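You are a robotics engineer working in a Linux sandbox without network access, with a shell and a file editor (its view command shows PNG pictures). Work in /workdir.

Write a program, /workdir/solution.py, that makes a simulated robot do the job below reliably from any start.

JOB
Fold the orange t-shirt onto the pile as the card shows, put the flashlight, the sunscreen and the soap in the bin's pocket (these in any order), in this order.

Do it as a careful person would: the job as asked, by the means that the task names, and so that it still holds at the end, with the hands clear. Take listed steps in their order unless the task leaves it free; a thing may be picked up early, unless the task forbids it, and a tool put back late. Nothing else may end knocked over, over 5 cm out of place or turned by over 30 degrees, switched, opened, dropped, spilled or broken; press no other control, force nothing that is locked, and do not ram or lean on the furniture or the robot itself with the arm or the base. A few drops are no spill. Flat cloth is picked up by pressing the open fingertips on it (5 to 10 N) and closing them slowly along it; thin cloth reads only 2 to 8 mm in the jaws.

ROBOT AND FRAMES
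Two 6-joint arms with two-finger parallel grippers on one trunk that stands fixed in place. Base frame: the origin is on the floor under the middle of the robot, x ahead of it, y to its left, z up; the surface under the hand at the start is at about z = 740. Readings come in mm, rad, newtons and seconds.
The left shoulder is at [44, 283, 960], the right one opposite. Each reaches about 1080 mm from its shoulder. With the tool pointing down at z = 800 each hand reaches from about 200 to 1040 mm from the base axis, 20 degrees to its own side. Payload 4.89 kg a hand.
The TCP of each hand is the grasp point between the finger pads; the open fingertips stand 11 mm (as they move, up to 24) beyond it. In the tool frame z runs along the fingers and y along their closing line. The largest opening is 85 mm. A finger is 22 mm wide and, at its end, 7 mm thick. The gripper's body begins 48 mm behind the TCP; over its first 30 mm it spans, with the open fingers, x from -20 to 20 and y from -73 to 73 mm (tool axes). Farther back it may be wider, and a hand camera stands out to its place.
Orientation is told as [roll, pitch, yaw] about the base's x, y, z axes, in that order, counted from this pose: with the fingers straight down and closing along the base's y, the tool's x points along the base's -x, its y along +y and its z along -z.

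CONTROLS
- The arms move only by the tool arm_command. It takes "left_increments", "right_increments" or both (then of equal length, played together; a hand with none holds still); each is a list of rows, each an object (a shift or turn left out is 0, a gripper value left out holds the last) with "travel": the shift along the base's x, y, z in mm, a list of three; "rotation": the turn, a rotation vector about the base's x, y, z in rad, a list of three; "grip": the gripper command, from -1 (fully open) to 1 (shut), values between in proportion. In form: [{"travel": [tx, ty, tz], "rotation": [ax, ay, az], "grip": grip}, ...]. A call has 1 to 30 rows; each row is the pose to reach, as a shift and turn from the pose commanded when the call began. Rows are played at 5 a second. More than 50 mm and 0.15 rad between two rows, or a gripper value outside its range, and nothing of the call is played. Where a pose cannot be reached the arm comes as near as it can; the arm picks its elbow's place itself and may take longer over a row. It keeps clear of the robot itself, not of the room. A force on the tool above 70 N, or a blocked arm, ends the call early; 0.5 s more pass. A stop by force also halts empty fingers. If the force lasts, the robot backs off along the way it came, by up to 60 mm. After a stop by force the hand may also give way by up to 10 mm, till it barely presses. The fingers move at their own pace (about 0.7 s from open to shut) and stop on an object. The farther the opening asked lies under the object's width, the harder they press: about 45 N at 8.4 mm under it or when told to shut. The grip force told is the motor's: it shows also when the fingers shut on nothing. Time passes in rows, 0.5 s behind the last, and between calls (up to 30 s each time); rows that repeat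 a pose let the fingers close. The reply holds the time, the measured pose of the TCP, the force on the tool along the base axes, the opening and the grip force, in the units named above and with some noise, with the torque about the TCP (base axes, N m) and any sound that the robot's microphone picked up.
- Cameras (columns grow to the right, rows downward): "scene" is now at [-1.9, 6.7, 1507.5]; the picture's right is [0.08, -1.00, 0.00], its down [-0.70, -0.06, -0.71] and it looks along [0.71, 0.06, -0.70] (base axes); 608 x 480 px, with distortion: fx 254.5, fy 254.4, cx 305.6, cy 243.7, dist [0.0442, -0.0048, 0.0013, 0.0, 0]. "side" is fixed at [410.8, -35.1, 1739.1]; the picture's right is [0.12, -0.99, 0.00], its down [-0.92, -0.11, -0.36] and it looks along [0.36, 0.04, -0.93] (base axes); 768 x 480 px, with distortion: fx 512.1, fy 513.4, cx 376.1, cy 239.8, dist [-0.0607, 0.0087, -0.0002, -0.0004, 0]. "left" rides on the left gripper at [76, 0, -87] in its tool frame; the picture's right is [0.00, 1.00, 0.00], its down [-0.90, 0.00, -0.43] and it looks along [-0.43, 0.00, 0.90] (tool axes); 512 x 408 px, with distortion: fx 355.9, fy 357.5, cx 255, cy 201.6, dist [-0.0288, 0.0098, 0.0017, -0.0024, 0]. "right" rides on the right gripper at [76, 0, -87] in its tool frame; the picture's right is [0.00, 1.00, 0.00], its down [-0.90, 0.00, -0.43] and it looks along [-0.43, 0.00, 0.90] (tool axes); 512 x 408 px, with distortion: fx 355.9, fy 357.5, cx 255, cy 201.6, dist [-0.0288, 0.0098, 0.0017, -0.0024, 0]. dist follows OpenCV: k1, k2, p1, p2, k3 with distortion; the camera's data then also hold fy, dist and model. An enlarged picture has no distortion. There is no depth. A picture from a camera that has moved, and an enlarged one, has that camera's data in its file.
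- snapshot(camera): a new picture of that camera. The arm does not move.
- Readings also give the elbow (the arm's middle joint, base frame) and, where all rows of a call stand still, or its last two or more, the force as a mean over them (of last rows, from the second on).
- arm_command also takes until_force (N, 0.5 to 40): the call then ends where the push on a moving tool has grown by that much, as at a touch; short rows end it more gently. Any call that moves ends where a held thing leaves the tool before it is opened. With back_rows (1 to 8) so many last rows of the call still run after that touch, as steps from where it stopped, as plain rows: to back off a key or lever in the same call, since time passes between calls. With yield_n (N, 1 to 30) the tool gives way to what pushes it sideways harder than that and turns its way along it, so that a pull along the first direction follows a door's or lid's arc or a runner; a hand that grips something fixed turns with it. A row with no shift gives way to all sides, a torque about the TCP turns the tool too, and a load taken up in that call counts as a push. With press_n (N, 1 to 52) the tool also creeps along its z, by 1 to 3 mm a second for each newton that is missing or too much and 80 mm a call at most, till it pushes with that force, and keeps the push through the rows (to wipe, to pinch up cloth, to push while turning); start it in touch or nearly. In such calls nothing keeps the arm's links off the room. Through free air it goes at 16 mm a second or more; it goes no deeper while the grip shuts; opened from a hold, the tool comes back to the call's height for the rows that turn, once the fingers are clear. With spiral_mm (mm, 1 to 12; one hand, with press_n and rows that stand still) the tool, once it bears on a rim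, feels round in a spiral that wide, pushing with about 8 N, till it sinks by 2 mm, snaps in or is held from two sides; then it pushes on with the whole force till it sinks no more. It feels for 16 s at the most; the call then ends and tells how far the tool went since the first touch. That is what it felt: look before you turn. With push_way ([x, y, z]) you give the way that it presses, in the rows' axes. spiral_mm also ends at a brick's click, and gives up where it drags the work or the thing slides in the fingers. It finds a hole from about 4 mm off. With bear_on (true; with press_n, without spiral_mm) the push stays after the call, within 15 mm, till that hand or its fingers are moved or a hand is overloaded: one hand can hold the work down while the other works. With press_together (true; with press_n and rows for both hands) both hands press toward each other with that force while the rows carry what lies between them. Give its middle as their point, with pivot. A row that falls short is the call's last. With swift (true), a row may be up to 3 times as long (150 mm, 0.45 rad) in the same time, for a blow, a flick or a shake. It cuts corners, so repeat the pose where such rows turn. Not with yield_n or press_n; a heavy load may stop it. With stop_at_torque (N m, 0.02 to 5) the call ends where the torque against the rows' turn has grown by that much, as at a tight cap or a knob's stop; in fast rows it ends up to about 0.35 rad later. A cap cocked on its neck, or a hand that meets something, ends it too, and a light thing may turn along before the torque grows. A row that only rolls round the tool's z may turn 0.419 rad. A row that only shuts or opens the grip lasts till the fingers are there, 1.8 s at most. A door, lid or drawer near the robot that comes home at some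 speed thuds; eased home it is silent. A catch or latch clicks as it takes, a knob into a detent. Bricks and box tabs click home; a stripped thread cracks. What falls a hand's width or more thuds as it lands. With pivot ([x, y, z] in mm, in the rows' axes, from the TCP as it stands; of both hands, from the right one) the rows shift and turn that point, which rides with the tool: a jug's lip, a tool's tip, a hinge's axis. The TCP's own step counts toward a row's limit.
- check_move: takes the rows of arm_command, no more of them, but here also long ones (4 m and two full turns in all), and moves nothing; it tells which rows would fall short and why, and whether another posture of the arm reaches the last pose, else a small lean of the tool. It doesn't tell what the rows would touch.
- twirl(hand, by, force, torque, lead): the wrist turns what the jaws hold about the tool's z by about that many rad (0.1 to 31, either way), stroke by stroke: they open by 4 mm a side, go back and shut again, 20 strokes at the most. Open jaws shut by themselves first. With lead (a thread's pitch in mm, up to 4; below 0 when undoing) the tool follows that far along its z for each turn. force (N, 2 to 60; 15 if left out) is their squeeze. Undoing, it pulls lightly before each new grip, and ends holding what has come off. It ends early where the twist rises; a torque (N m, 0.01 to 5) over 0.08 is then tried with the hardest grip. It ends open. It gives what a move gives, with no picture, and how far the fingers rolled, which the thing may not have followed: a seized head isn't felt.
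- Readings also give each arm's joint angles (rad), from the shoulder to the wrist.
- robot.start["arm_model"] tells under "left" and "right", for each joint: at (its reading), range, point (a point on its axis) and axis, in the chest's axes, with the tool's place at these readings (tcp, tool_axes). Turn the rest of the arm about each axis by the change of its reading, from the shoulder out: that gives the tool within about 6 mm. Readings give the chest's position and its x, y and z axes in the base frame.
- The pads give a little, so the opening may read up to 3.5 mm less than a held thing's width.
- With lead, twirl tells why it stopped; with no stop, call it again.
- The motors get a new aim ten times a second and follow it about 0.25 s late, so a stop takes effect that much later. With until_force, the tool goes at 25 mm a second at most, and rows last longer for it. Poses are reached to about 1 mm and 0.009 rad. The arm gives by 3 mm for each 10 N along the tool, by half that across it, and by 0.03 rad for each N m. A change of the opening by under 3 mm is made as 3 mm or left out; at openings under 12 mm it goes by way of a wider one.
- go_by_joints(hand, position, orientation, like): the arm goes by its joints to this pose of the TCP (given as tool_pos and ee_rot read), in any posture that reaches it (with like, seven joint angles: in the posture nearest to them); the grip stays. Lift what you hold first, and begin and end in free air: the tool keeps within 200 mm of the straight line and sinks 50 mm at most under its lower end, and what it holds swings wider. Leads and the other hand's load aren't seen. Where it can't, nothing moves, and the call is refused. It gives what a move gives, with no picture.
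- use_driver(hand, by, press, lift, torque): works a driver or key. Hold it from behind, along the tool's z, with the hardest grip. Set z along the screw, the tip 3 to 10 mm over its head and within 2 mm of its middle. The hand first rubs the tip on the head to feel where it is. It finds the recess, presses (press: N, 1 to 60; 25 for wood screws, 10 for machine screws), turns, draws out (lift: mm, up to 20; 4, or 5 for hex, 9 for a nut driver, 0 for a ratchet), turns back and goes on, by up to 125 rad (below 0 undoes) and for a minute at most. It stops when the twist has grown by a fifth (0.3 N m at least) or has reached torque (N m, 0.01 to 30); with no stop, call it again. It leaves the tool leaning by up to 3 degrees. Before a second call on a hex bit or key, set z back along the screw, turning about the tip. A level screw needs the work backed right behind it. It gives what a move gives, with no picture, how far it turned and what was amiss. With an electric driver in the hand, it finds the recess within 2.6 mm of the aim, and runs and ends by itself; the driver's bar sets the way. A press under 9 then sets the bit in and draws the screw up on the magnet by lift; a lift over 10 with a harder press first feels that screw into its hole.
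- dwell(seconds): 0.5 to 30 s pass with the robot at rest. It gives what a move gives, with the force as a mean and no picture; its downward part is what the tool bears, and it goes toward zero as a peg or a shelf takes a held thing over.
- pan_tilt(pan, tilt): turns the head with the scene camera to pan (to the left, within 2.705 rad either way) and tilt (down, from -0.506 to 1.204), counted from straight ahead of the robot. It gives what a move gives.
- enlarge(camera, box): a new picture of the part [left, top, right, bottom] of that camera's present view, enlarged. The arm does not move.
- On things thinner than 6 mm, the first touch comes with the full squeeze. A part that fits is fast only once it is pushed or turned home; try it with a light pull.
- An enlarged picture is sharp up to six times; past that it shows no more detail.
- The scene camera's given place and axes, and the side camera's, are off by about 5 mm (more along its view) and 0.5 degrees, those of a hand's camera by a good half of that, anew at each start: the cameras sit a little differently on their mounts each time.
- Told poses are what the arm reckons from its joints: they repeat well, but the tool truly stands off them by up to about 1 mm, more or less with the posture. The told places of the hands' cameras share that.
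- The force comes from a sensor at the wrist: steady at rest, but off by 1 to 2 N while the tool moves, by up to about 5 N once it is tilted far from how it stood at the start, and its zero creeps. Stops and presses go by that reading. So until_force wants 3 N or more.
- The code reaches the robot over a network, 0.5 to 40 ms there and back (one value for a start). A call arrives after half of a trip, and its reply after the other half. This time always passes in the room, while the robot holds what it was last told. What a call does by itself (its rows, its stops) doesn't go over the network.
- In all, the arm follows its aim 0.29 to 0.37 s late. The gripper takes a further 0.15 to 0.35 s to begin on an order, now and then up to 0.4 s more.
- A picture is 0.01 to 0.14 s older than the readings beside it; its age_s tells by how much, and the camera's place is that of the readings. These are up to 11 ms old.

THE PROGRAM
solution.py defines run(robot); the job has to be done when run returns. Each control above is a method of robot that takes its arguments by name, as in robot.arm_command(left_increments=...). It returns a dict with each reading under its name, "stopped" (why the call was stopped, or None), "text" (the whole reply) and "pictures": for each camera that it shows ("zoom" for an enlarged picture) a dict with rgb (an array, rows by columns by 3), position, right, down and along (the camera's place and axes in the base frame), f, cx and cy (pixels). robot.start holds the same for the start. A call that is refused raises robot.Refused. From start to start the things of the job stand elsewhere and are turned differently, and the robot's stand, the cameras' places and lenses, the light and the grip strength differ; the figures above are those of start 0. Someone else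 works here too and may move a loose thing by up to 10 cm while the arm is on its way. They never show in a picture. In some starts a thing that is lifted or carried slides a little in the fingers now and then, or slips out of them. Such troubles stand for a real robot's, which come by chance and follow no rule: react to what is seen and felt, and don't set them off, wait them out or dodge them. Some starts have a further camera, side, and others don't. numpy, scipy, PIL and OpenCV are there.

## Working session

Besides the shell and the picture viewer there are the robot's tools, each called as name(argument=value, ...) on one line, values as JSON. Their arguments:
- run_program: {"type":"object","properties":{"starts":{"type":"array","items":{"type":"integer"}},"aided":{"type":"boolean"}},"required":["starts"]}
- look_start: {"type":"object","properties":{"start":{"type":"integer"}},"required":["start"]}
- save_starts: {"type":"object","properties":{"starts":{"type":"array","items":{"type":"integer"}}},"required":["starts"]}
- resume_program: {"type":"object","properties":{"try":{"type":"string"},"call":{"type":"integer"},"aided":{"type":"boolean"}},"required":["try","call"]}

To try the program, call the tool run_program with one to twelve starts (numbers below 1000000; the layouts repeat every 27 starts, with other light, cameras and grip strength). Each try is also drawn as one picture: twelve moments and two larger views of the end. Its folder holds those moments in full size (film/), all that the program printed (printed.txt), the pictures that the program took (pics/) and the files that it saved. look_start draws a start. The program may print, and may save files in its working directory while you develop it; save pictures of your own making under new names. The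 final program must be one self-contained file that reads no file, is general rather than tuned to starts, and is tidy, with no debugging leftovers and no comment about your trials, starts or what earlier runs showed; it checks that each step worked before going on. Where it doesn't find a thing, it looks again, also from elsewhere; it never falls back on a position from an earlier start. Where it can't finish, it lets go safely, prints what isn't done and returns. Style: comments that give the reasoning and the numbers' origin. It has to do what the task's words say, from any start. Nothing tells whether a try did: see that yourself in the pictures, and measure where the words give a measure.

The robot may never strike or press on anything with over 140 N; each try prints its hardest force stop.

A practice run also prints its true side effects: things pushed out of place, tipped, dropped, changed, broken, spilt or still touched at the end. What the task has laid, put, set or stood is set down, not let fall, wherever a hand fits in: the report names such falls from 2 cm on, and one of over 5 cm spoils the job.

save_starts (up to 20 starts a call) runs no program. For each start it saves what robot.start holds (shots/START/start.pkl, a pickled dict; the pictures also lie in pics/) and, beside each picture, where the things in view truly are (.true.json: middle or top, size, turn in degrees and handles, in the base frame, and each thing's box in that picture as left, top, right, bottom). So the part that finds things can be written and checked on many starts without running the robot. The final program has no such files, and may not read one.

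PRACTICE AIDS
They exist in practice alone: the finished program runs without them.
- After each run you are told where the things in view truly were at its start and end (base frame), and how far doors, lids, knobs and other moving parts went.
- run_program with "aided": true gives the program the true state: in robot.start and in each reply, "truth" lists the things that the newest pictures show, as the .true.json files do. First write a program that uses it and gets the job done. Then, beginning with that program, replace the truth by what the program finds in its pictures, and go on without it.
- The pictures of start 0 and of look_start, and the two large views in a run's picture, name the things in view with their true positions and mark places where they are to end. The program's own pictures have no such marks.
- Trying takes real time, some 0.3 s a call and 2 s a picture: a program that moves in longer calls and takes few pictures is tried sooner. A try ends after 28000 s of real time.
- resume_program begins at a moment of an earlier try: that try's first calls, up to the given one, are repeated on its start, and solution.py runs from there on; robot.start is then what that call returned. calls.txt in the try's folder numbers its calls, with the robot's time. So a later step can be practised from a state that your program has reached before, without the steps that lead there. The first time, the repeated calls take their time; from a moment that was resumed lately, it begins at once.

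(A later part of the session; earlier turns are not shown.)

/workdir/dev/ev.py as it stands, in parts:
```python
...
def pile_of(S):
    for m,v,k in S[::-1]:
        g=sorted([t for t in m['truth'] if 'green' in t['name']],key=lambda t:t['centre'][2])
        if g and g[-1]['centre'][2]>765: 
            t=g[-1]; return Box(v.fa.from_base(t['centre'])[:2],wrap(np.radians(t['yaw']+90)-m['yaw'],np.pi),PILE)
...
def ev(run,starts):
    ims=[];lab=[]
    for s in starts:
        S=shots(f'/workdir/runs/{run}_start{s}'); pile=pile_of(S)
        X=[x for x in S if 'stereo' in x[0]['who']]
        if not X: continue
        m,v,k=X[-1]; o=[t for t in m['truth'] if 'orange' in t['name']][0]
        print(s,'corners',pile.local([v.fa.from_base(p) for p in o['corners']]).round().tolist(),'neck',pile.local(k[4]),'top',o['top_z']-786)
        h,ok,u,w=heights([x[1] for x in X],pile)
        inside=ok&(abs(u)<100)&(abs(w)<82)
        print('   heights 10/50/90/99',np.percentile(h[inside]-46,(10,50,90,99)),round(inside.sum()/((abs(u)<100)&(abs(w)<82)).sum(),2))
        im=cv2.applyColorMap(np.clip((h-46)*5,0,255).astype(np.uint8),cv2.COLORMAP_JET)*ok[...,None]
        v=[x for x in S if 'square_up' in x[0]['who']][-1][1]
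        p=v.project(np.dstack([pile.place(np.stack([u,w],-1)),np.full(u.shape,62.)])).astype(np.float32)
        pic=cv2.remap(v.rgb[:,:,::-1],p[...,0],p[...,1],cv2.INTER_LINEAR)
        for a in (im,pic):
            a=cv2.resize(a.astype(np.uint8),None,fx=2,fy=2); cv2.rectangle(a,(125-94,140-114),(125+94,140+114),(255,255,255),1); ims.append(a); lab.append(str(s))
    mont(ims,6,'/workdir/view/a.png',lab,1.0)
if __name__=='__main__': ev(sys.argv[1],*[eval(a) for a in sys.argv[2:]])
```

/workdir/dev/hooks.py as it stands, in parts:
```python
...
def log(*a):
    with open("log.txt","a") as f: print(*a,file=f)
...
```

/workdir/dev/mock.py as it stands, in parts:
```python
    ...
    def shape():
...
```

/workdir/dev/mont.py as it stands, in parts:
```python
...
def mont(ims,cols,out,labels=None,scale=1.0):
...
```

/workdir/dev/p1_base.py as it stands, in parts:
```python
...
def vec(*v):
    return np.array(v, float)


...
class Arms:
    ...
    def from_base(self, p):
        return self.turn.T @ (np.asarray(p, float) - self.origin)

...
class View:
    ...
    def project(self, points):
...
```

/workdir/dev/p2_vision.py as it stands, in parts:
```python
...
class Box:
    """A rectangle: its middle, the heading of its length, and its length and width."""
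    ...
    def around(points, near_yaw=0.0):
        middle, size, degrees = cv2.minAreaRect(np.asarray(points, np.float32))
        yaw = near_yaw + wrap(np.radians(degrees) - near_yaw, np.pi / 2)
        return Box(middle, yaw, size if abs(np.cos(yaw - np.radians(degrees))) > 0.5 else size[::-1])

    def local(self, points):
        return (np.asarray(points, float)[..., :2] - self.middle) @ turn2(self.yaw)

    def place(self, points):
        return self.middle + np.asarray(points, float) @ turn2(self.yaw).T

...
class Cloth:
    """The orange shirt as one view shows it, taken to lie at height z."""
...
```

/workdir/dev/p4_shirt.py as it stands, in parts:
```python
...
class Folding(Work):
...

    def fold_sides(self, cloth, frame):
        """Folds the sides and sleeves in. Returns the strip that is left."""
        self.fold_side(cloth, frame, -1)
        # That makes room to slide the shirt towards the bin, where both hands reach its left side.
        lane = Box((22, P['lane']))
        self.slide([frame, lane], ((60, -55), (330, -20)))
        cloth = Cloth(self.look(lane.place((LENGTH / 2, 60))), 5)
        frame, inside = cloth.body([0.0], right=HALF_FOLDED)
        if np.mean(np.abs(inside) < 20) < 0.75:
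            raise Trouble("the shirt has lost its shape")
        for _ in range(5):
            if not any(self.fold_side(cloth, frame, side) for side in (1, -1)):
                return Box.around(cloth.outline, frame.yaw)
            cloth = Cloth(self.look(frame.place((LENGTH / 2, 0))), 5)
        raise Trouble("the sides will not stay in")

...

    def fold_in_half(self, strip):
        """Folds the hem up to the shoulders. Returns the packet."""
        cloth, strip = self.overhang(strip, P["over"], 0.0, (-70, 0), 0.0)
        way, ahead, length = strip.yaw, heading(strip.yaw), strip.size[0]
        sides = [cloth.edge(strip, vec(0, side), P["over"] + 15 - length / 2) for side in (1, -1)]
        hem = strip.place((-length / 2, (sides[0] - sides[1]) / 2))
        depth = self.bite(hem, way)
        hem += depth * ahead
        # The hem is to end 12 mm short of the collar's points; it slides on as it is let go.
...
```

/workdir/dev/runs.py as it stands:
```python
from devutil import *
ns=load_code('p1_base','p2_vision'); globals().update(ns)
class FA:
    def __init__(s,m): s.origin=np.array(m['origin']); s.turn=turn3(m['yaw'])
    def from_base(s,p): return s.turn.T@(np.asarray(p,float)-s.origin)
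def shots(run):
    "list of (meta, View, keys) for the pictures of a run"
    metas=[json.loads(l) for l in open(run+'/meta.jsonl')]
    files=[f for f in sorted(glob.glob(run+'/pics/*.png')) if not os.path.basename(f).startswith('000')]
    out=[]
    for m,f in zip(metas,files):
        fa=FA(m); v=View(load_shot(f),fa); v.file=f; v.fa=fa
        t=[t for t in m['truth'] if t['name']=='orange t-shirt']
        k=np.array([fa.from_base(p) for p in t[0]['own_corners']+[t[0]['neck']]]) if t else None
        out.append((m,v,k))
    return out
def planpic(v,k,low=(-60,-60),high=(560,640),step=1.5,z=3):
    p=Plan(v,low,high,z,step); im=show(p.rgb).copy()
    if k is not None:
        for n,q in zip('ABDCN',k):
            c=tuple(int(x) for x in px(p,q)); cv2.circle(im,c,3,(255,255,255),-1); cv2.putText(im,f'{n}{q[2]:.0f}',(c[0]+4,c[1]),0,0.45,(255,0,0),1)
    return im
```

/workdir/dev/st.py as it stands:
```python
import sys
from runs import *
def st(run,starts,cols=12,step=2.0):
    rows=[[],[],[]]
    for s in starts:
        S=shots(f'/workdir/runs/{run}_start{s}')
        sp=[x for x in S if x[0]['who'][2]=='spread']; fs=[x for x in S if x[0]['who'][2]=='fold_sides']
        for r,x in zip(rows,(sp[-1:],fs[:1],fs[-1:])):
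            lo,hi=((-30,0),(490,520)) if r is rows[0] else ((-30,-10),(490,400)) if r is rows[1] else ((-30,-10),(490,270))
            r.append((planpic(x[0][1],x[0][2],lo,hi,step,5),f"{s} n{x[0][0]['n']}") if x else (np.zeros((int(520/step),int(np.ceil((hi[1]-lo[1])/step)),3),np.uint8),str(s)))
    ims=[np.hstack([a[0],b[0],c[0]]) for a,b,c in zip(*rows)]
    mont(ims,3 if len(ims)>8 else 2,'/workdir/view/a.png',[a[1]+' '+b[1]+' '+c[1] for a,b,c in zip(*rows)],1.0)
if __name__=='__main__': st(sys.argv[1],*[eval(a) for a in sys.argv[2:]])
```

run_program(starts=[0,1,2,3,4,5,7,8,9,13,14,17], aided=true)

```text
start 0: the program ran to its end; ended at 204 s after 98 calls; force stops 0; side effects: none; picture: runs/018_start0/film.png
truly, at the start (base frame, mm): orange t-shirt middle [921.0, 360.0, 766.0], its own corners (two of the hem, then the upper outer ends) [[939.0, 356.0, 741.0], [899.0, 409.0, 741.0], [873.0, 443.0, 745.0], [995.0, 295.0, 741.0]], the middle of its top edge [908.0, 475.0, 741.0], 24% lying open; flashlight middle [763.0, -334.0, 755.0], turned -36.0 degrees; bin's pocket top [674.0, 46.0, 744.0], turned 170.0 degrees; sunscreen middle [883.0, -295.0, 787.0], turned -111.0 degrees; soap middle [758.0, -204.0, 754.0], turned -84.0 degrees
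truly, at the end (base frame, mm): orange t-shirt middle [859.0, 12.0, 798.0], its own corners (two of the hem, then the upper outer ends) [[989.0, 38.0, 808.0], [958.0, -53.0, 808.0], [874.0, 56.0, 795.0], [829.0, 51.0, 805.0]], the middle of its top edge [945.0, -10.0, 792.0], 28% lying open; flashlight middle [763.0, -334.0, 755.0], turned -36.0 degrees; bin's pocket top [674.0, 46.0, 744.0], turned 170.0 degrees; sunscreen middle [883.0, -295.0, 787.0], turned -111.0 degrees; soap middle [758.0, -204.0, 754.0], turned -84.0 degrees

start 1: the program ran to its end; ended at 214 s after 103 calls; force stops 0; side effects: none; picture: runs/018_start1/film.png
truly, at the start (base frame, mm): orange t-shirt middle [932.0, 203.0, 766.0], its own corners (two of the hem, then the upper outer ends) [[947.0, 192.0, 741.0], [929.0, 256.0, 741.0], [917.0, 296.0, 745.0], [977.0, 115.0, 741.0]], the middle of its top edge [961.0, 314.0, 741.0], 23% lying open; flashlight middle [922.0, -415.0, 755.0], turned 94.0 degrees; bin's pocket top [701.0, -131.0, 744.0], turned -177.0 degrees; sunscreen middle [907.0, -311.0, 787.0], turned -160.0 degrees; soap middle [736.0, -391.0, 754.0], turned -66.0 degrees; camp bin middle [849.0, -123.0, 758.0], turned -87.0 degrees; folded green t-shirt middle [902.0, -123.0, 775.0], turned -86.0 degrees; folded green t-shirt middle [903.0, -117.0, 754.0], turned -88.0 degrees
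truly, at the end (base frame, mm): orange t-shirt middle [894.0, -117.0, 803.0], its own corners (two of the hem, then the upper outer ends) [[1022.0, -130.0, 801.0], [1017.0, -187.0, 804.0], [884.0, -69.0, 799.0], [904.0, -35.0, 802.0]], the middle of its top edge [938.0, -60.0, 815.0], 28% lying open; flashlight middle [922.0, -415.0, 755.0], turned 94.0 degrees; bin's pocket top [701.0, -131.0, 744.0], turned -177.0 degrees; sunscreen middle [907.0, -311.0, 787.0], turned -160.0 degrees; soap middle [736.0, -391.0, 754.0], turned -66.0 degrees

start 2: the program ran to its end; ended at 203 s after 103 calls; force stops 0; side effects: none; picture: runs/018_start2/film.png
truly, at the start (base frame, mm): orange t-shirt middle [939.0, 279.0, 766.0], its own corners (two of the hem, then the upper outer ends) [[957.0, 277.0, 741.0], [912.0, 326.0, 741.0], [883.0, 356.0, 745.0], [1018.0, 221.0, 741.0]], the middle of its top edge [914.0, 392.0, 741.0], 24% lying open; flashlight middle [948.0, -303.0, 755.0], turned 61.0 degrees; bin's pocket top [724.0, -33.0, 744.0], turned 168.0 degrees; sunscreen middle [867.0, -358.0, 787.0], turned 44.0 degrees; soap middle [736.0, -376.0, 754.0], turned -57.0 degrees
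truly, at the end (base frame, mm): orange t-shirt middle [929.0, -74.0, 798.0], its own corners (two of the hem, then the upper outer ends) [[1055.0, -87.0, 795.0], [1031.0, -109.0, 802.0], [947.0, -18.0, 795.0], [901.0, -77.0, 797.0]], the middle of its top edge [1017.0, -99.0, 803.0], 25% lying open; flashlight middle [948.0, -303.0, 755.0], turned 61.0 degrees; bin's pocket top [724.0, -33.0, 744.0], turned 168.0 degrees; sunscreen middle [867.0, -358.0, 787.0], turned 44.0 degrees; soap middle [736.0, -376.0, 754.0], turned -57.0 degrees

start 3: the program ran to its end; ended at 206 s after 103 calls; force stops 0; side effects: none; picture: runs/018_start3/film.png
truly, at the start (base frame, mm): orange t-shirt middle [866.0, 328.0, 766.0], its own corners (two of the hem, then the upper outer ends) [[885.0, 325.0, 741.0], [840.0, 374.0, 741.0], [812.0, 405.0, 745.0], [946.0, 269.0, 741.0]], the middle of its top edge [843.0, 440.0, 741.0], 24% lying open; flashlight middle [803.0, -352.0, 755.0], turned -154.0 degrees; bin's pocket top [758.0, -52.0, 744.0], turned -174.0 degrees; sunscreen middle [719.0, -332.0, 787.0], turned 68.0 degrees; soap middle [850.0, -259.0, 754.0], turned 90.0 degrees
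truly, at the end (base frame, mm): orange t-shirt middle [976.0, -35.0, 800.0], its own corners (two of the hem, then the upper outer ends) [[1083.0, -23.0, 793.0], [1087.0, -54.0, 795.0], [955.0, -43.0, 798.0], [994.0, -54.0, 799.0]], the middle of its top edge [1070.0, -29.0, 795.0], 24% lying open; flashlight middle [803.0, -352.0, 755.0], turned -154.0 degrees; bin's pocket top [758.0, -52.0, 744.0], turned -174.0 degrees; sunscreen middle [719.0, -332.0, 787.0], turned 68.0 degrees; soap middle [850.0, -259.0, 754.0], turned 90.0 degrees

start 4: the program ran to its end; ended at 195 s after 99 calls; force stops 0; side effects: none; picture: runs/018_start4/film.png
truly, at the start (base frame, mm): orange t-shirt middle [914.0, 257.0, 766.0], its own corners (two of the hem, then the upper outer ends) [[931.0, 249.0, 741.0], [902.0, 309.0, 741.0], [883.0, 347.0, 745.0], [974.0, 179.0, 741.0]], the middle of its top edge [923.0, 372.0, 741.0], 24% lying open; flashlight middle [942.0, -351.0, 755.0], turned 13.0 degrees; bin's pocket top [646.0, -109.0, 744.0], turned 179.0 degrees; sunscreen middle [734.0, -287.0, 787.0], turned -159.0 degrees; soap middle [717.0, -439.0, 754.0], turned 118.0 degrees
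truly, at the end (base frame, mm): orange t-shirt middle [848.0, -115.0, 799.0], its own corners (two of the hem, then the upper outer ends) [[962.0, -88.0, 805.0], [950.0, -144.0, 802.0], [866.0, -71.0, 794.0], [875.0, -88.0, 811.0]], the middle of its top edge [933.0, -141.0, 802.0], 25% lying open; flashlight middle [942.0, -351.0, 755.0], turned 13.0 degrees; bin's pocket top [646.0, -109.0, 744.0], turned 179.0 degrees; sunscreen middle [734.0, -287.0, 787.0], turned -159.0 degrees; soap middle [717.0, -439.0, 754.0], turned 118.0 degrees

start 5: the program ran to its end; ended at 196 s after 98 calls; force stops 0; side effects: none; picture: runs/018_start5/film.png
truly, at the start (base frame, mm): orange t-shirt middle [874.0, 290.0, 766.0], its own corners (two of the hem, then the upper outer ends) [[893.0, 289.0, 741.0], [843.0, 334.0, 741.0], [811.0, 362.0, 745.0], [959.0, 240.0, 741.0]], the middle of its top edge [839.0, 400.0, 741.0], 24% lying open; flashlight middle [634.0, -335.0, 755.0], turned -159.0 degrees; bin's pocket top [691.0, -151.0, 744.0], turned -176.0 degrees; sunscreen middle [819.0, -326.0, 787.0], turned 97.0 degrees; soap middle [738.0, -379.0, 754.0], turned 107.0 degrees
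truly, at the end (base frame, mm): orange t-shirt middle [902.0, -139.0, 800.0], its own corners (two of the hem, then the upper outer ends) [[1004.0, -138.0, 796.0], [1016.0, -164.0, 800.0], [915.0, -107.0, 794.0], [922.0, -78.0, 811.0]], the middle of its top edge [956.0, -148.0, 806.0], 25% lying open; flashlight middle [634.0, -335.0, 755.0], turned -159.0 degrees; bin's pocket top [691.0, -151.0, 744.0], turned -176.0 degrees; sunscreen middle [819.0, -326.0, 787.0], turned 97.0 degrees; soap middle [738.0, -379.0, 754.0], turned 107.0 degrees

start 7: the program ran to its end; ended at 174 s after 85 calls; force stops 0; side effects: none; picture: runs/018_start7/film.png
truly, at the start (base frame, mm): orange t-shirt middle [930.0, 312.0, 766.0], its own corners (two of the hem, then the upper outer ends) [[947.0, 304.0, 741.0], [918.0, 364.0, 741.0], [899.0, 402.0, 745.0], [990.0, 234.0, 741.0]], the middle of its top edge [938.0, 427.0, 741.0], 24% lying open; flashlight middle [897.0, -264.0, 755.0], turned 71.0 degrees; bin's pocket top [725.0, 51.0, 744.0], turned 172.0 degrees; sunscreen middle [938.0, -358.0, 787.0], turned -134.0 degrees; soap middle [778.0, -239.0, 754.0], turned 99.0 degrees
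truly, at the end (base frame, mm): orange t-shirt middle [783.0, 386.0, 765.0], its own corners (two of the hem, then the upper outer ends) [[623.0, 449.0, 756.0], [709.0, 478.0, 744.0], [787.0, 443.0, 747.0], [753.0, 335.0, 763.0]], the middle of its top edge [865.0, 362.0, 764.0], 26% lying open; flashlight middle [897.0, -264.0, 755.0], turned 71.0 degrees; bin's pocket top [725.0, 51.0, 744.0], turned 172.0 degrees; sunscreen middle [938.0, -358.0, 787.0], turned -134.0 degrees; soap middle [778.0, -239.0, 754.0], turned 99.0 degrees; camp bin middle [872.0, 32.0, 758.0], turned -98.0 degrees; folded green t-shirt middle [922.0, 19.0, 754.0], turned -99.0 degrees; folded green t-shirt middle [924.0, 22.0, 775.0], turned -96.0 degrees

start 8: the program ran to its end; ended at 204 s after 98 calls; force stops 0; side effects: none; picture: runs/018_start8/film.png
truly, at the start (base frame, mm): orange t-shirt middle [885.0, 403.0, 766.0], its own corners (two of the hem, then the upper outer ends) [[904.0, 402.0, 741.0], [855.0, 447.0, 741.0], [823.0, 476.0, 745.0], [969.0, 352.0, 741.0]], the middle of its top edge [852.0, 513.0, 741.0], 24% lying open; flashlight middle [946.0, -243.0, 755.0], turned -180.0 degrees; bin's pocket top [679.0, -4.0, 744.0], turned -167.0 degrees; sunscreen middle [626.0, -225.0, 787.0], turned -163.0 degrees; soap middle [750.0, -221.0, 754.0], turned 92.0 degrees
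truly, at the end (base frame, mm): orange t-shirt middle [876.0, 39.0, 799.0], its own corners (two of the hem, then the upper outer ends) [[973.0, 80.0, 795.0], [1000.0, 27.0, 795.0], [876.0, 92.0, 794.0], [887.0, 99.0, 812.0]], the middle of its top edge [969.0, 46.0, 812.0], 26% lying open; flashlight middle [946.0, -243.0, 755.0], turned -180.0 degrees; bin's pocket top [679.0, -4.0, 744.0], turned -167.0 degrees; sunscreen middle [626.0, -225.0, 787.0], turned -163.0 degrees; soap middle [750.0, -221.0, 754.0], turned 92.0 degrees

start 9: the program ran to its end; ended at 195 s after 99 calls; force stops 0; side effects: none; picture: runs/018_start9/film.png
truly, at the start (base frame, mm): orange t-shirt middle [812.0, 377.0, 766.0], its own corners (two of the hem, then the upper outer ends) [[831.0, 379.0, 741.0], [776.0, 417.0, 741.0], [741.0, 440.0, 745.0], [903.0, 338.0, 741.0]], the middle of its top edge [764.0, 482.0, 741.0], 24% lying open; flashlight middle [846.0, -229.0, 755.0], turned 100.0 degrees; bin's pocket top [670.0, -20.0, 744.0], turned -171.0 degrees; sunscreen middle [658.0, -257.0, 787.0], turned 42.0 degrees; soap middle [713.0, -342.0, 754.0], turned 109.0 degrees
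truly, at the end (base frame, mm): orange t-shirt middle [862.0, 8.0, 799.0], its own corners (two of the hem, then the upper outer ends) [[958.0, 54.0, 797.0], [976.0, -7.0, 802.0], [871.0, 36.0, 797.0], [874.0, 65.0, 811.0]], the middle of its top edge [964.0, 18.0, 792.0], 26% lying open; flashlight middle [846.0, -229.0, 755.0], turned 100.0 degrees; bin's pocket top [670.0, -20.0, 744.0], turned -171.0 degrees; sunscreen middle [658.0, -257.0, 787.0], turned 42.0 degrees; soap middle [713.0, -342.0, 754.0], turned 109.0 degrees; folded green t-shirt middle [870.0, 7.0, 775.0], turned -80.0 degrees; folded green t-shirt middle [869.0, 16.0, 754.0], turned -83.0 degrees; camp bin middle [817.0, 2.0, 758.0], turned -81.0 degrees; folding card middle [1166.0, 90.0, 873.0], turned -88.0 degrees

start 13: the program ran to its end; ended at 202 s after 103 calls; force stops 0; side effects: none; picture: runs/018_start13/film.png
truly, at the start (base frame, mm): orange t-shirt middle [912.0, 389.0, 766.0], its own corners (two of the hem, then the upper outer ends) [[929.0, 382.0, 741.0], [898.0, 441.0, 741.0], [877.0, 478.0, 745.0], [975.0, 313.0, 741.0]], the middle of its top edge [916.0, 504.0, 741.0], 24% lying open; flashlight middle [872.0, -213.0, 755.0], turned -107.0 degrees; bin's pocket top [662.0, 42.0, 744.0], turned -172.0 degrees; sunscreen middle [642.0, -298.0, 787.0], turned -52.0 degrees; soap middle [693.0, -187.0, 754.0], turned 94.0 degrees; camp bin middle [808.0, 62.0, 758.0], turned -82.0 degrees
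truly, at the end (base frame, mm): orange t-shirt middle [856.0, 74.0, 800.0], its own corners (two of the hem, then the upper outer ends) [[962.0, 99.0, 798.0], [974.0, 24.0, 799.0], [857.0, 101.0, 793.0], [870.0, 139.0, 807.0]], the middle of its top edge [955.0, 78.0, 803.0], 26% lying open; flashlight middle [872.0, -213.0, 755.0], turned -107.0 degrees; bin's pocket top [662.0, 42.0, 744.0], turned -172.0 degrees; sunscreen middle [642.0, -298.0, 787.0], turned -52.0 degrees; soap middle [693.0, -187.0, 754.0], turned 94.0 degrees

start 14: the program ran to its end; ended at 254 s after 124 calls; force stops 0; side effects: none; picture: runs/018_start14/film.png
truly, at the start (base frame, mm): orange t-shirt middle [872.0, 489.0, 766.0], its own corners (two of the hem, then the upper outer ends) [[890.0, 482.0, 741.0], [857.0, 541.0, 741.0], [836.0, 577.0, 745.0], [936.0, 414.0, 741.0]], the middle of its top edge [875.0, 604.0, 741.0], 24% lying open; flashlight middle [890.0, -156.0, 755.0], turned -85.0 degrees; bin's pocket top [672.0, 139.0, 744.0], turned 167.0 degrees; sunscreen middle [761.0, -177.0, 787.0], turned -80.0 degrees; soap middle [659.0, -124.0, 754.0], turned -62.0 degrees
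truly, at the end (base frame, mm): orange t-shirt middle [891.0, 108.0, 799.0], its own corners (two of the hem, then the upper outer ends) [[1003.0, 131.0, 775.0], [987.0, 18.0, 798.0], [907.0, 165.0, 801.0], [883.0, 83.0, 806.0]], the middle of its top edge [928.0, 66.0, 808.0], 26% lying open; flashlight middle [890.0, -156.0, 755.0], turned -85.0 degrees; bin's pocket top [672.0, 139.0, 744.0], turned 167.0 degrees; sunscreen middle [761.0, -177.0, 787.0], turned -80.0 degrees; soap middle [659.0, -124.0, 754.0], turned -62.0 degrees

start 17: the program ran to its end; ended at 182 s after 85 calls; force stops 0; side effects: none; picture: runs/018_start17/film.png
truly, at the start (base frame, mm): orange t-shirt middle [813.0, 389.0, 766.0], its own corners (two of the hem, then the upper outer ends) [[832.0, 386.0, 741.0], [786.0, 435.0, 741.0], [756.0, 465.0, 745.0], [894.0, 332.0, 741.0]], the middle of its top edge [787.0, 501.0, 741.0], 24% lying open; flashlight middle [887.0, -221.0, 755.0], turned -5.0 degrees; bin's pocket top [675.0, 78.0, 744.0], turned -178.0 degrees; sunscreen middle [715.0, -335.0, 787.0], turned 34.0 degrees; soap middle [718.0, -214.0, 754.0], turned 179.0 degrees; camp bin middle [823.0, 83.0, 758.0], turned -88.0 degrees; folded green t-shirt middle [876.0, 81.0, 775.0], turned -87.0 degrees
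truly, at the end (base frame, mm): orange t-shirt middle [747.0, 420.0, 772.0], its own corners (two of the hem, then the upper outer ends) [[597.0, 474.0, 742.0], [651.0, 459.0, 741.0], [779.0, 451.0, 741.0], [777.0, 349.0, 753.0]], the middle of its top edge [857.0, 401.0, 752.0], 20% lying open; flashlight middle [887.0, -221.0, 755.0], turned -5.0 degrees; bin's pocket top [675.0, 78.0, 744.0], turned -178.0 degrees; sunscreen middle [715.0, -335.0, 787.0], turned 34.0 degrees; soap middle [718.0, -214.0, 754.0], turned 179.0 degrees; camp bin middle [823.0, 83.0, 758.0], turned -88.0 degrees; folded green t-shirt middle [876.0, 86.0, 754.0], turned -90.0 degrees; folded green t-shirt middle [876.0, 81.0, 775.0], turned -87.0 degrees; folding card middle [1145.0, 125.0, 873.0], turned -90.0 degrees
```

```bash
cd /workdir/dev; cat > tr.sh <<'EOF'
#!/bin/bash
# troubles of a run
cd /workdir; for d in $(ls -d runs/$1_start* | sort -t t -k3 -n); do echo "== ${d##*start} $(grep -hE "TROUBLE|Error|TEXT|STOP [^t]" $d/log.txt | sed 's/real=[^ ]* //; s/ [LR]\[.*w[0-9.]* / /' | cut -c1-170 | tr '\n' ';') $(head -c 400 $d/printed.txt | tr '\n' ';')"; done
EOF
chmod +x tr.sh; ./tr.sh 018; cat > ev2.py <<'EOF'
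"stages of the second half"
import sys
from ev import *
def ev2(run,starts,idx=0):
    ims=[];lab=[]
    for s in starts:
        S=shots(f'/workdir/runs/{run}_start{s}'); pile=pile_of(S); row=[]
        def pick(f,i=-1):
            X=[x for x in S if f(x[0]['who'])]; return X[i] if X else None
        for x,z in ((pick(lambda w:w[2]=='fold_sides'),5),(pick(lambda w:w[1:3]==['look','fold_in_half']),10)):
            if x is None: row.append(np.zeros((250,125 if z==5 else 208,3),np.uint8)); continue
            c=Box.around(Cloth(x[1],z).outline).middle; h=vec(250,125) if z==5 else vec(150,125)
            row.append(cv2.resize(planpic(x[1],x[2] if z>5 else None,c-h,c+h,2.0 if z==5 else 1.2,z),(125 if z==5 else 208,250)))
        x=pick(lambda w:'square_up' in w,idx); pic=np.zeros((250,208,3),np.uint8)
        if x:
            m,v,k=x; pile=pile_of(S[:[q[0]['n'] for q in S].index(m['n'])+1])
            u,w=np.meshgrid(np.linspace(150,-150,250),np.linspace(125,-125,208),indexing='ij')
            p=v.project(np.dstack([pile.place(np.stack([u,w],-1)),np.full(u.shape,60.)])).astype(np.float32)
            pic=cv2.remap(v.rgb[:,:,::-1],p[...,0],p[...,1],cv2.INTER_LINEAR); cv2.rectangle(pic,(104-79,125-95),(104+79,125+95),(255,255,255),1)
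            o=[t for t in m['truth'] if 'orange' in t['name']][0]; b=Box.around(Cloth(v,58).outline,pile.yaw)
            print(s,'corners',sorted(pile.local([v.fa.from_base(p) for p in o['corners']]).round().astype(int).tolist()),'neck',pile.local(k[4]),'top',o['top_z']-786,'seen',pile.local(b.middle),round(np.degrees(b.yaw-pile.yaw),1),b.size)
        ims.append(np.hstack(row+[pic])); lab.append(str(s))
    mont(ims,3,'/workdir/view/a.png',lab,1.0)
if __name__=='__main__': ev2(sys.argv[1],*[eval(a) for a in sys.argv[2:]])
EOF
python3 ev2.py 018 "[0,1,2,3,4,5,7,8,9,13,14,17]"
```

```text
== 0 TROUBLE the hands cannot slide the shirt there; 
== 1 TROUBLE the hands cannot slide the shirt there; 
== 2 TROUBLE the hands cannot slide the shirt there; 
== 3 TROUBLE the hands cannot slide the shirt there; 
== 4 TROUBLE the hands cannot slide the shirt there; 
== 5 TROUBLE the hands cannot slide the shirt there; 
== 7 TROUBLE the sides will not stay in;TROUBLE the left hand cannot get at the shirt; 
== 8 TROUBLE the hands cannot slide the shirt there; 
== 9  
== 13 TROUBLE the hands cannot slide the shirt there; 
== 14 TROUBLE the hands cannot slide the shirt there; 
== 17 TROUBLE the sides will not stay in;TROUBLE the left hand cannot get at the shirt; 
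0 corners [[-103, -84], [-100, 88], [113, -84], [121, 86]] neck [76. -7.] top 35.0 seen [4. 1.] -3.0 [225. 190.]
1 corners [[-97, -79], [-71, 85], [69, 99], [100, -110]] neck [40. 60.] top 67.0 seen [19. -3.] -3.6 [224. 206.]
2 corners [[-83, 89], [-81, -81], [127, -70], [133, 85]] neck [99. -2.] top 36.0 seen [22.  3.] 0.3 [212. 171.]
3 corners [[-75, 87], [-61, -81], [127, -84], [133, 72]] neck [112. -10.] top 42.0 seen [30. -3.] 1.4 [207. 190.]
4 corners [[-93, -85], [-87, 82], [110, 92], [113, -78]] neck [ 87. -26.] top 42.0 seen [12. -2.] 0.4 [209. 180.]
5 corners [[-81, -81], [-71, 90], [125, -74], [128, 71]] neck [ 63. -16.] top 48.0 seen [24. -8.] -1.9 [220. 190.]
8 corners [[-96, 81], [-79, -83], [119, 80], [125, -86]] neck [ 92. -15.] top 46.0 seen [12. -8.] 3.2 [208. 182.]
9 corners [[-102, 85], [-101, -89], [98, 93], [108, -77]] neck [94. -5.] top 38.0 seen [-0. -0.] 1.3 [218. 183.]
13 corners [[-99, 89], [-84, -83], [108, 95], [125, -65]] neck [95. -3.] top 38.0 seen [5. 3.] 2.9 [212. 182.]
14 corners [[-69, 104], [-53, -64], [132, 95], [135, -71]] neck [ 64. -14.] top 44.0 seen [32. 12.] -1.2 [210. 195.]
```

View /workdir/view/a.png

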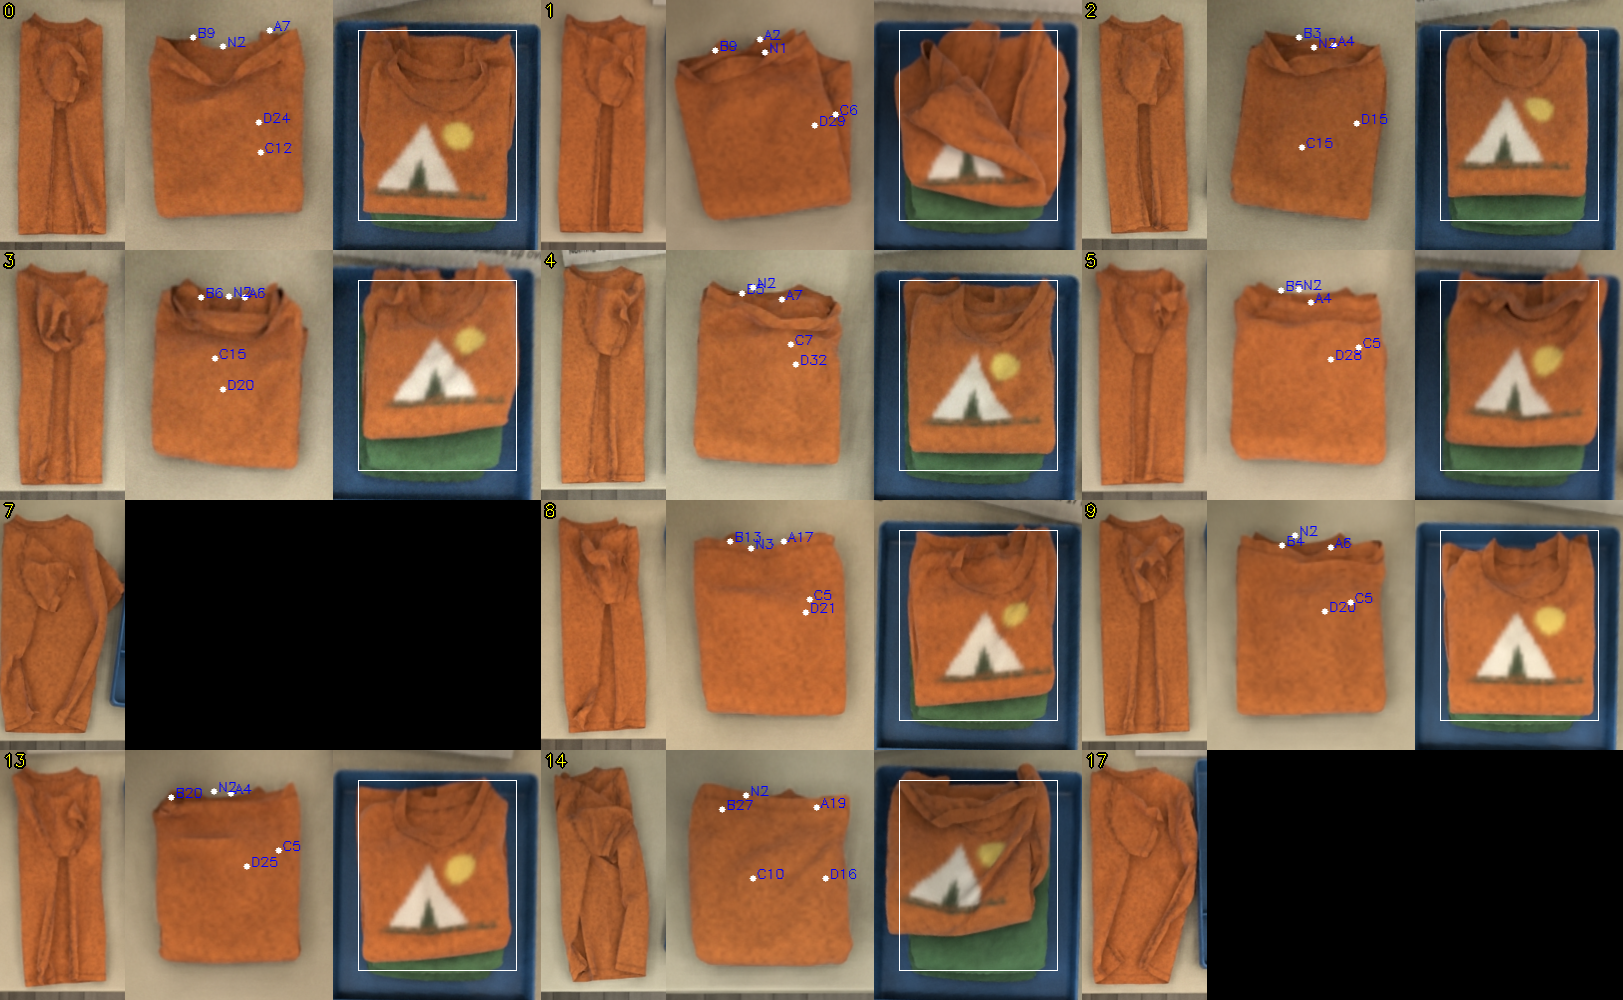

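```bash
cd /workdir/dev; python3 st.py 018 "[7,14,17,1]"; cp ../view/a.png ../view/b.png; python3 - <<'EOF'
from ev import *
ims=[];lab=[]
for s in (0,2,3,4,5,8,9,13):
    S=shots(f'/workdir/runs/018_start{s}'); pile=pile_of(S)
    L=open(f'/workdir/runs/018_start{s}/log.txt').read().split('\n')
    i0=[i for i,l in enumerate(L) if 'overhang' in l][0]
    print(s,[l.strip()[:45] for l in L[i0:] if l.startswith('  box') or l.startswith('  depth')][1:-1])
    for m,v,k in S:
        if m['cam']=='zoom' and '_lay_end' in m['who'] and 'lay_on_pile' in m['who']:
            o=[t for t in m['truth'] if 'orange' in t['name']][0]
            print('     held',sorted(pile.local([v.fa.from_base(p) for p in o['corners']]).round().astype(int).tolist()),'hands',pile.local(list(m['hands'].values())).round().tolist(),[round(x[2]) for x in m['hands'].values()],m['open'])
            im=v.rgb[:,:,::-1]; H,W=im.shape[:2]
            ims.append(cv2.resize(im[H//5:H*4//5,W//5:W*4//5].copy(),(380,350))); lab.append(f"{s} n{m['n']}")
mont(ims,4,'/workdir/view/a.png',lab,1.0)
EOF
```

```text
0 ['depth 31.0', 'box [225.8 140.4] 0.05 [216.8 188.5]', 'box [ 306.1 -178.3] -0.142 [240.1 191.2]', 'box [ 55.4 146.9] -0.073 [214.  188.8]', 'depth 36.650187361697064']
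     held [[-103, -84], [-99, 89], [45, 100], [53, -100]] hands [[48.0, 62.0], [50.0, -60.0]] [72, 71] {'left': 7.1, 'right': 6.1}
2 ['depth 29.753997802734375', 'box [244.5 135.3] -0.138 [214.1 173.2]', 'box [ 299.4 -183.1] -0.169 [237.8 188.4]', 'box [ 62.3 141.4] -0.045 [211.5 174.1]', 'box [ 55.1 131.5] -0.018 [207.9 172.3]', 'depth 40.918632364260816']
     held [[-84, 89], [-82, -80], [51, 94], [61, -87]] hands [[44.0, 61.0], [47.0, -60.0]] [71, 71] {'left': 8.4, 'right': 6.4}
3 ['depth 37.0', 'box [241.5 131.9] -0.058 [219.4 183.1]', 'box [ 340.9 -147.9] 0.128 [245.  193.2]', 'box [ 65.8 149.7] -0.088 [227.4 186. ]', 'box [ 56. 133.] 0.0 [212. 186.]', 'depth 44.365997314453125']
     held [[-74, 86], [-59, -81], [54, 88], [60, -91]] hands [[48.0, 61.0], [50.0, -61.0]] [73, 72] {'left': 7.1, 'right': 8.0}
4 ['depth 30.94293992803855', 'box [266.9 130.3] -0.039 [213.1 175.8]', 'box [ 280. -139.] 0.0 [236. 190.]', 'box [ 58.4 138.2] -0.096 [209.4 176.2]', 'depth 30.470395836794']
     held [[-91, -84], [-86, 82], [60, -89], [68, 83]] hands [[54.0, 58.0], [54.0, -67.0]] [71, 71] {'left': 6.3, 'right': 7.5}
5 ['depth 24.64114132940768', 'box [276.6 129.8] -0.048 [209.1 188.5]', 'box [ 323.2 -147.6] 0.095 [242.7 195.4]', 'box [ 53.1 139.3] -0.091 [212.8 185.6]', 'depth 30.567083091891476']
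     held [[-82, -81], [-71, 89], [56, 84], [60, -92]] hands [[53.0, 55.0], [53.0, -67.0]] [72, 73] {'left': 8.1, 'right': 8.1}
8 ['depth 32.303436279296875', 'box [219.7 140.3] 0.018 [218.2 181.7]', 'box [ 306.5 -172.9] 0.245 [236.2 190.1]', 'box [ 54.2 136.7] -0.05 [216.9 179.4]', 'depth 39.2800489305453']
     held [[-92, 80], [-74, -83], [53, -98], [58, 91]] hands [[49.0, 54.0], [49.0, -69.0]] [69, 71] {'left': 8.4, 'right': 8.0}
9 ['depth 36.839874267578125', 'box [251. 138.] -0.0 [214. 180.]', 'box [ 299.8 -152.3] 0.172 [236.6 189.3]', 'box [ 56.6 139.5] -0.03 [209.4 178.6]', 'depth 37.85024477610261']
     held [[-102, -89], [-100, 85], [45, -96], [51, 94]] hands [[45.0, 59.0], [44.0, -63.0]] [71, 71] {'left': 7.3, 'right': 8.1}
13 ['depth 34.87955997669983', 'box [200.1 132.7] 0.02 [212.9 176. ]', 'box [ 289.7 -149.1] 0.156 [237.3 190.5]', 'box [ 54.8 143.4] -0.124 [210.1 174.6]', 'box [ 54. 133.] 0.0 [208. 174.]', 'depth 41.93524169921875']
     held [[-99, 89], [-83, -82], [51, -81], [59, 89]] hands [[42.0, 61.0], [43.0, -62.0]] [69, 71] {'left': 7.3, 'right': 6.8}
```

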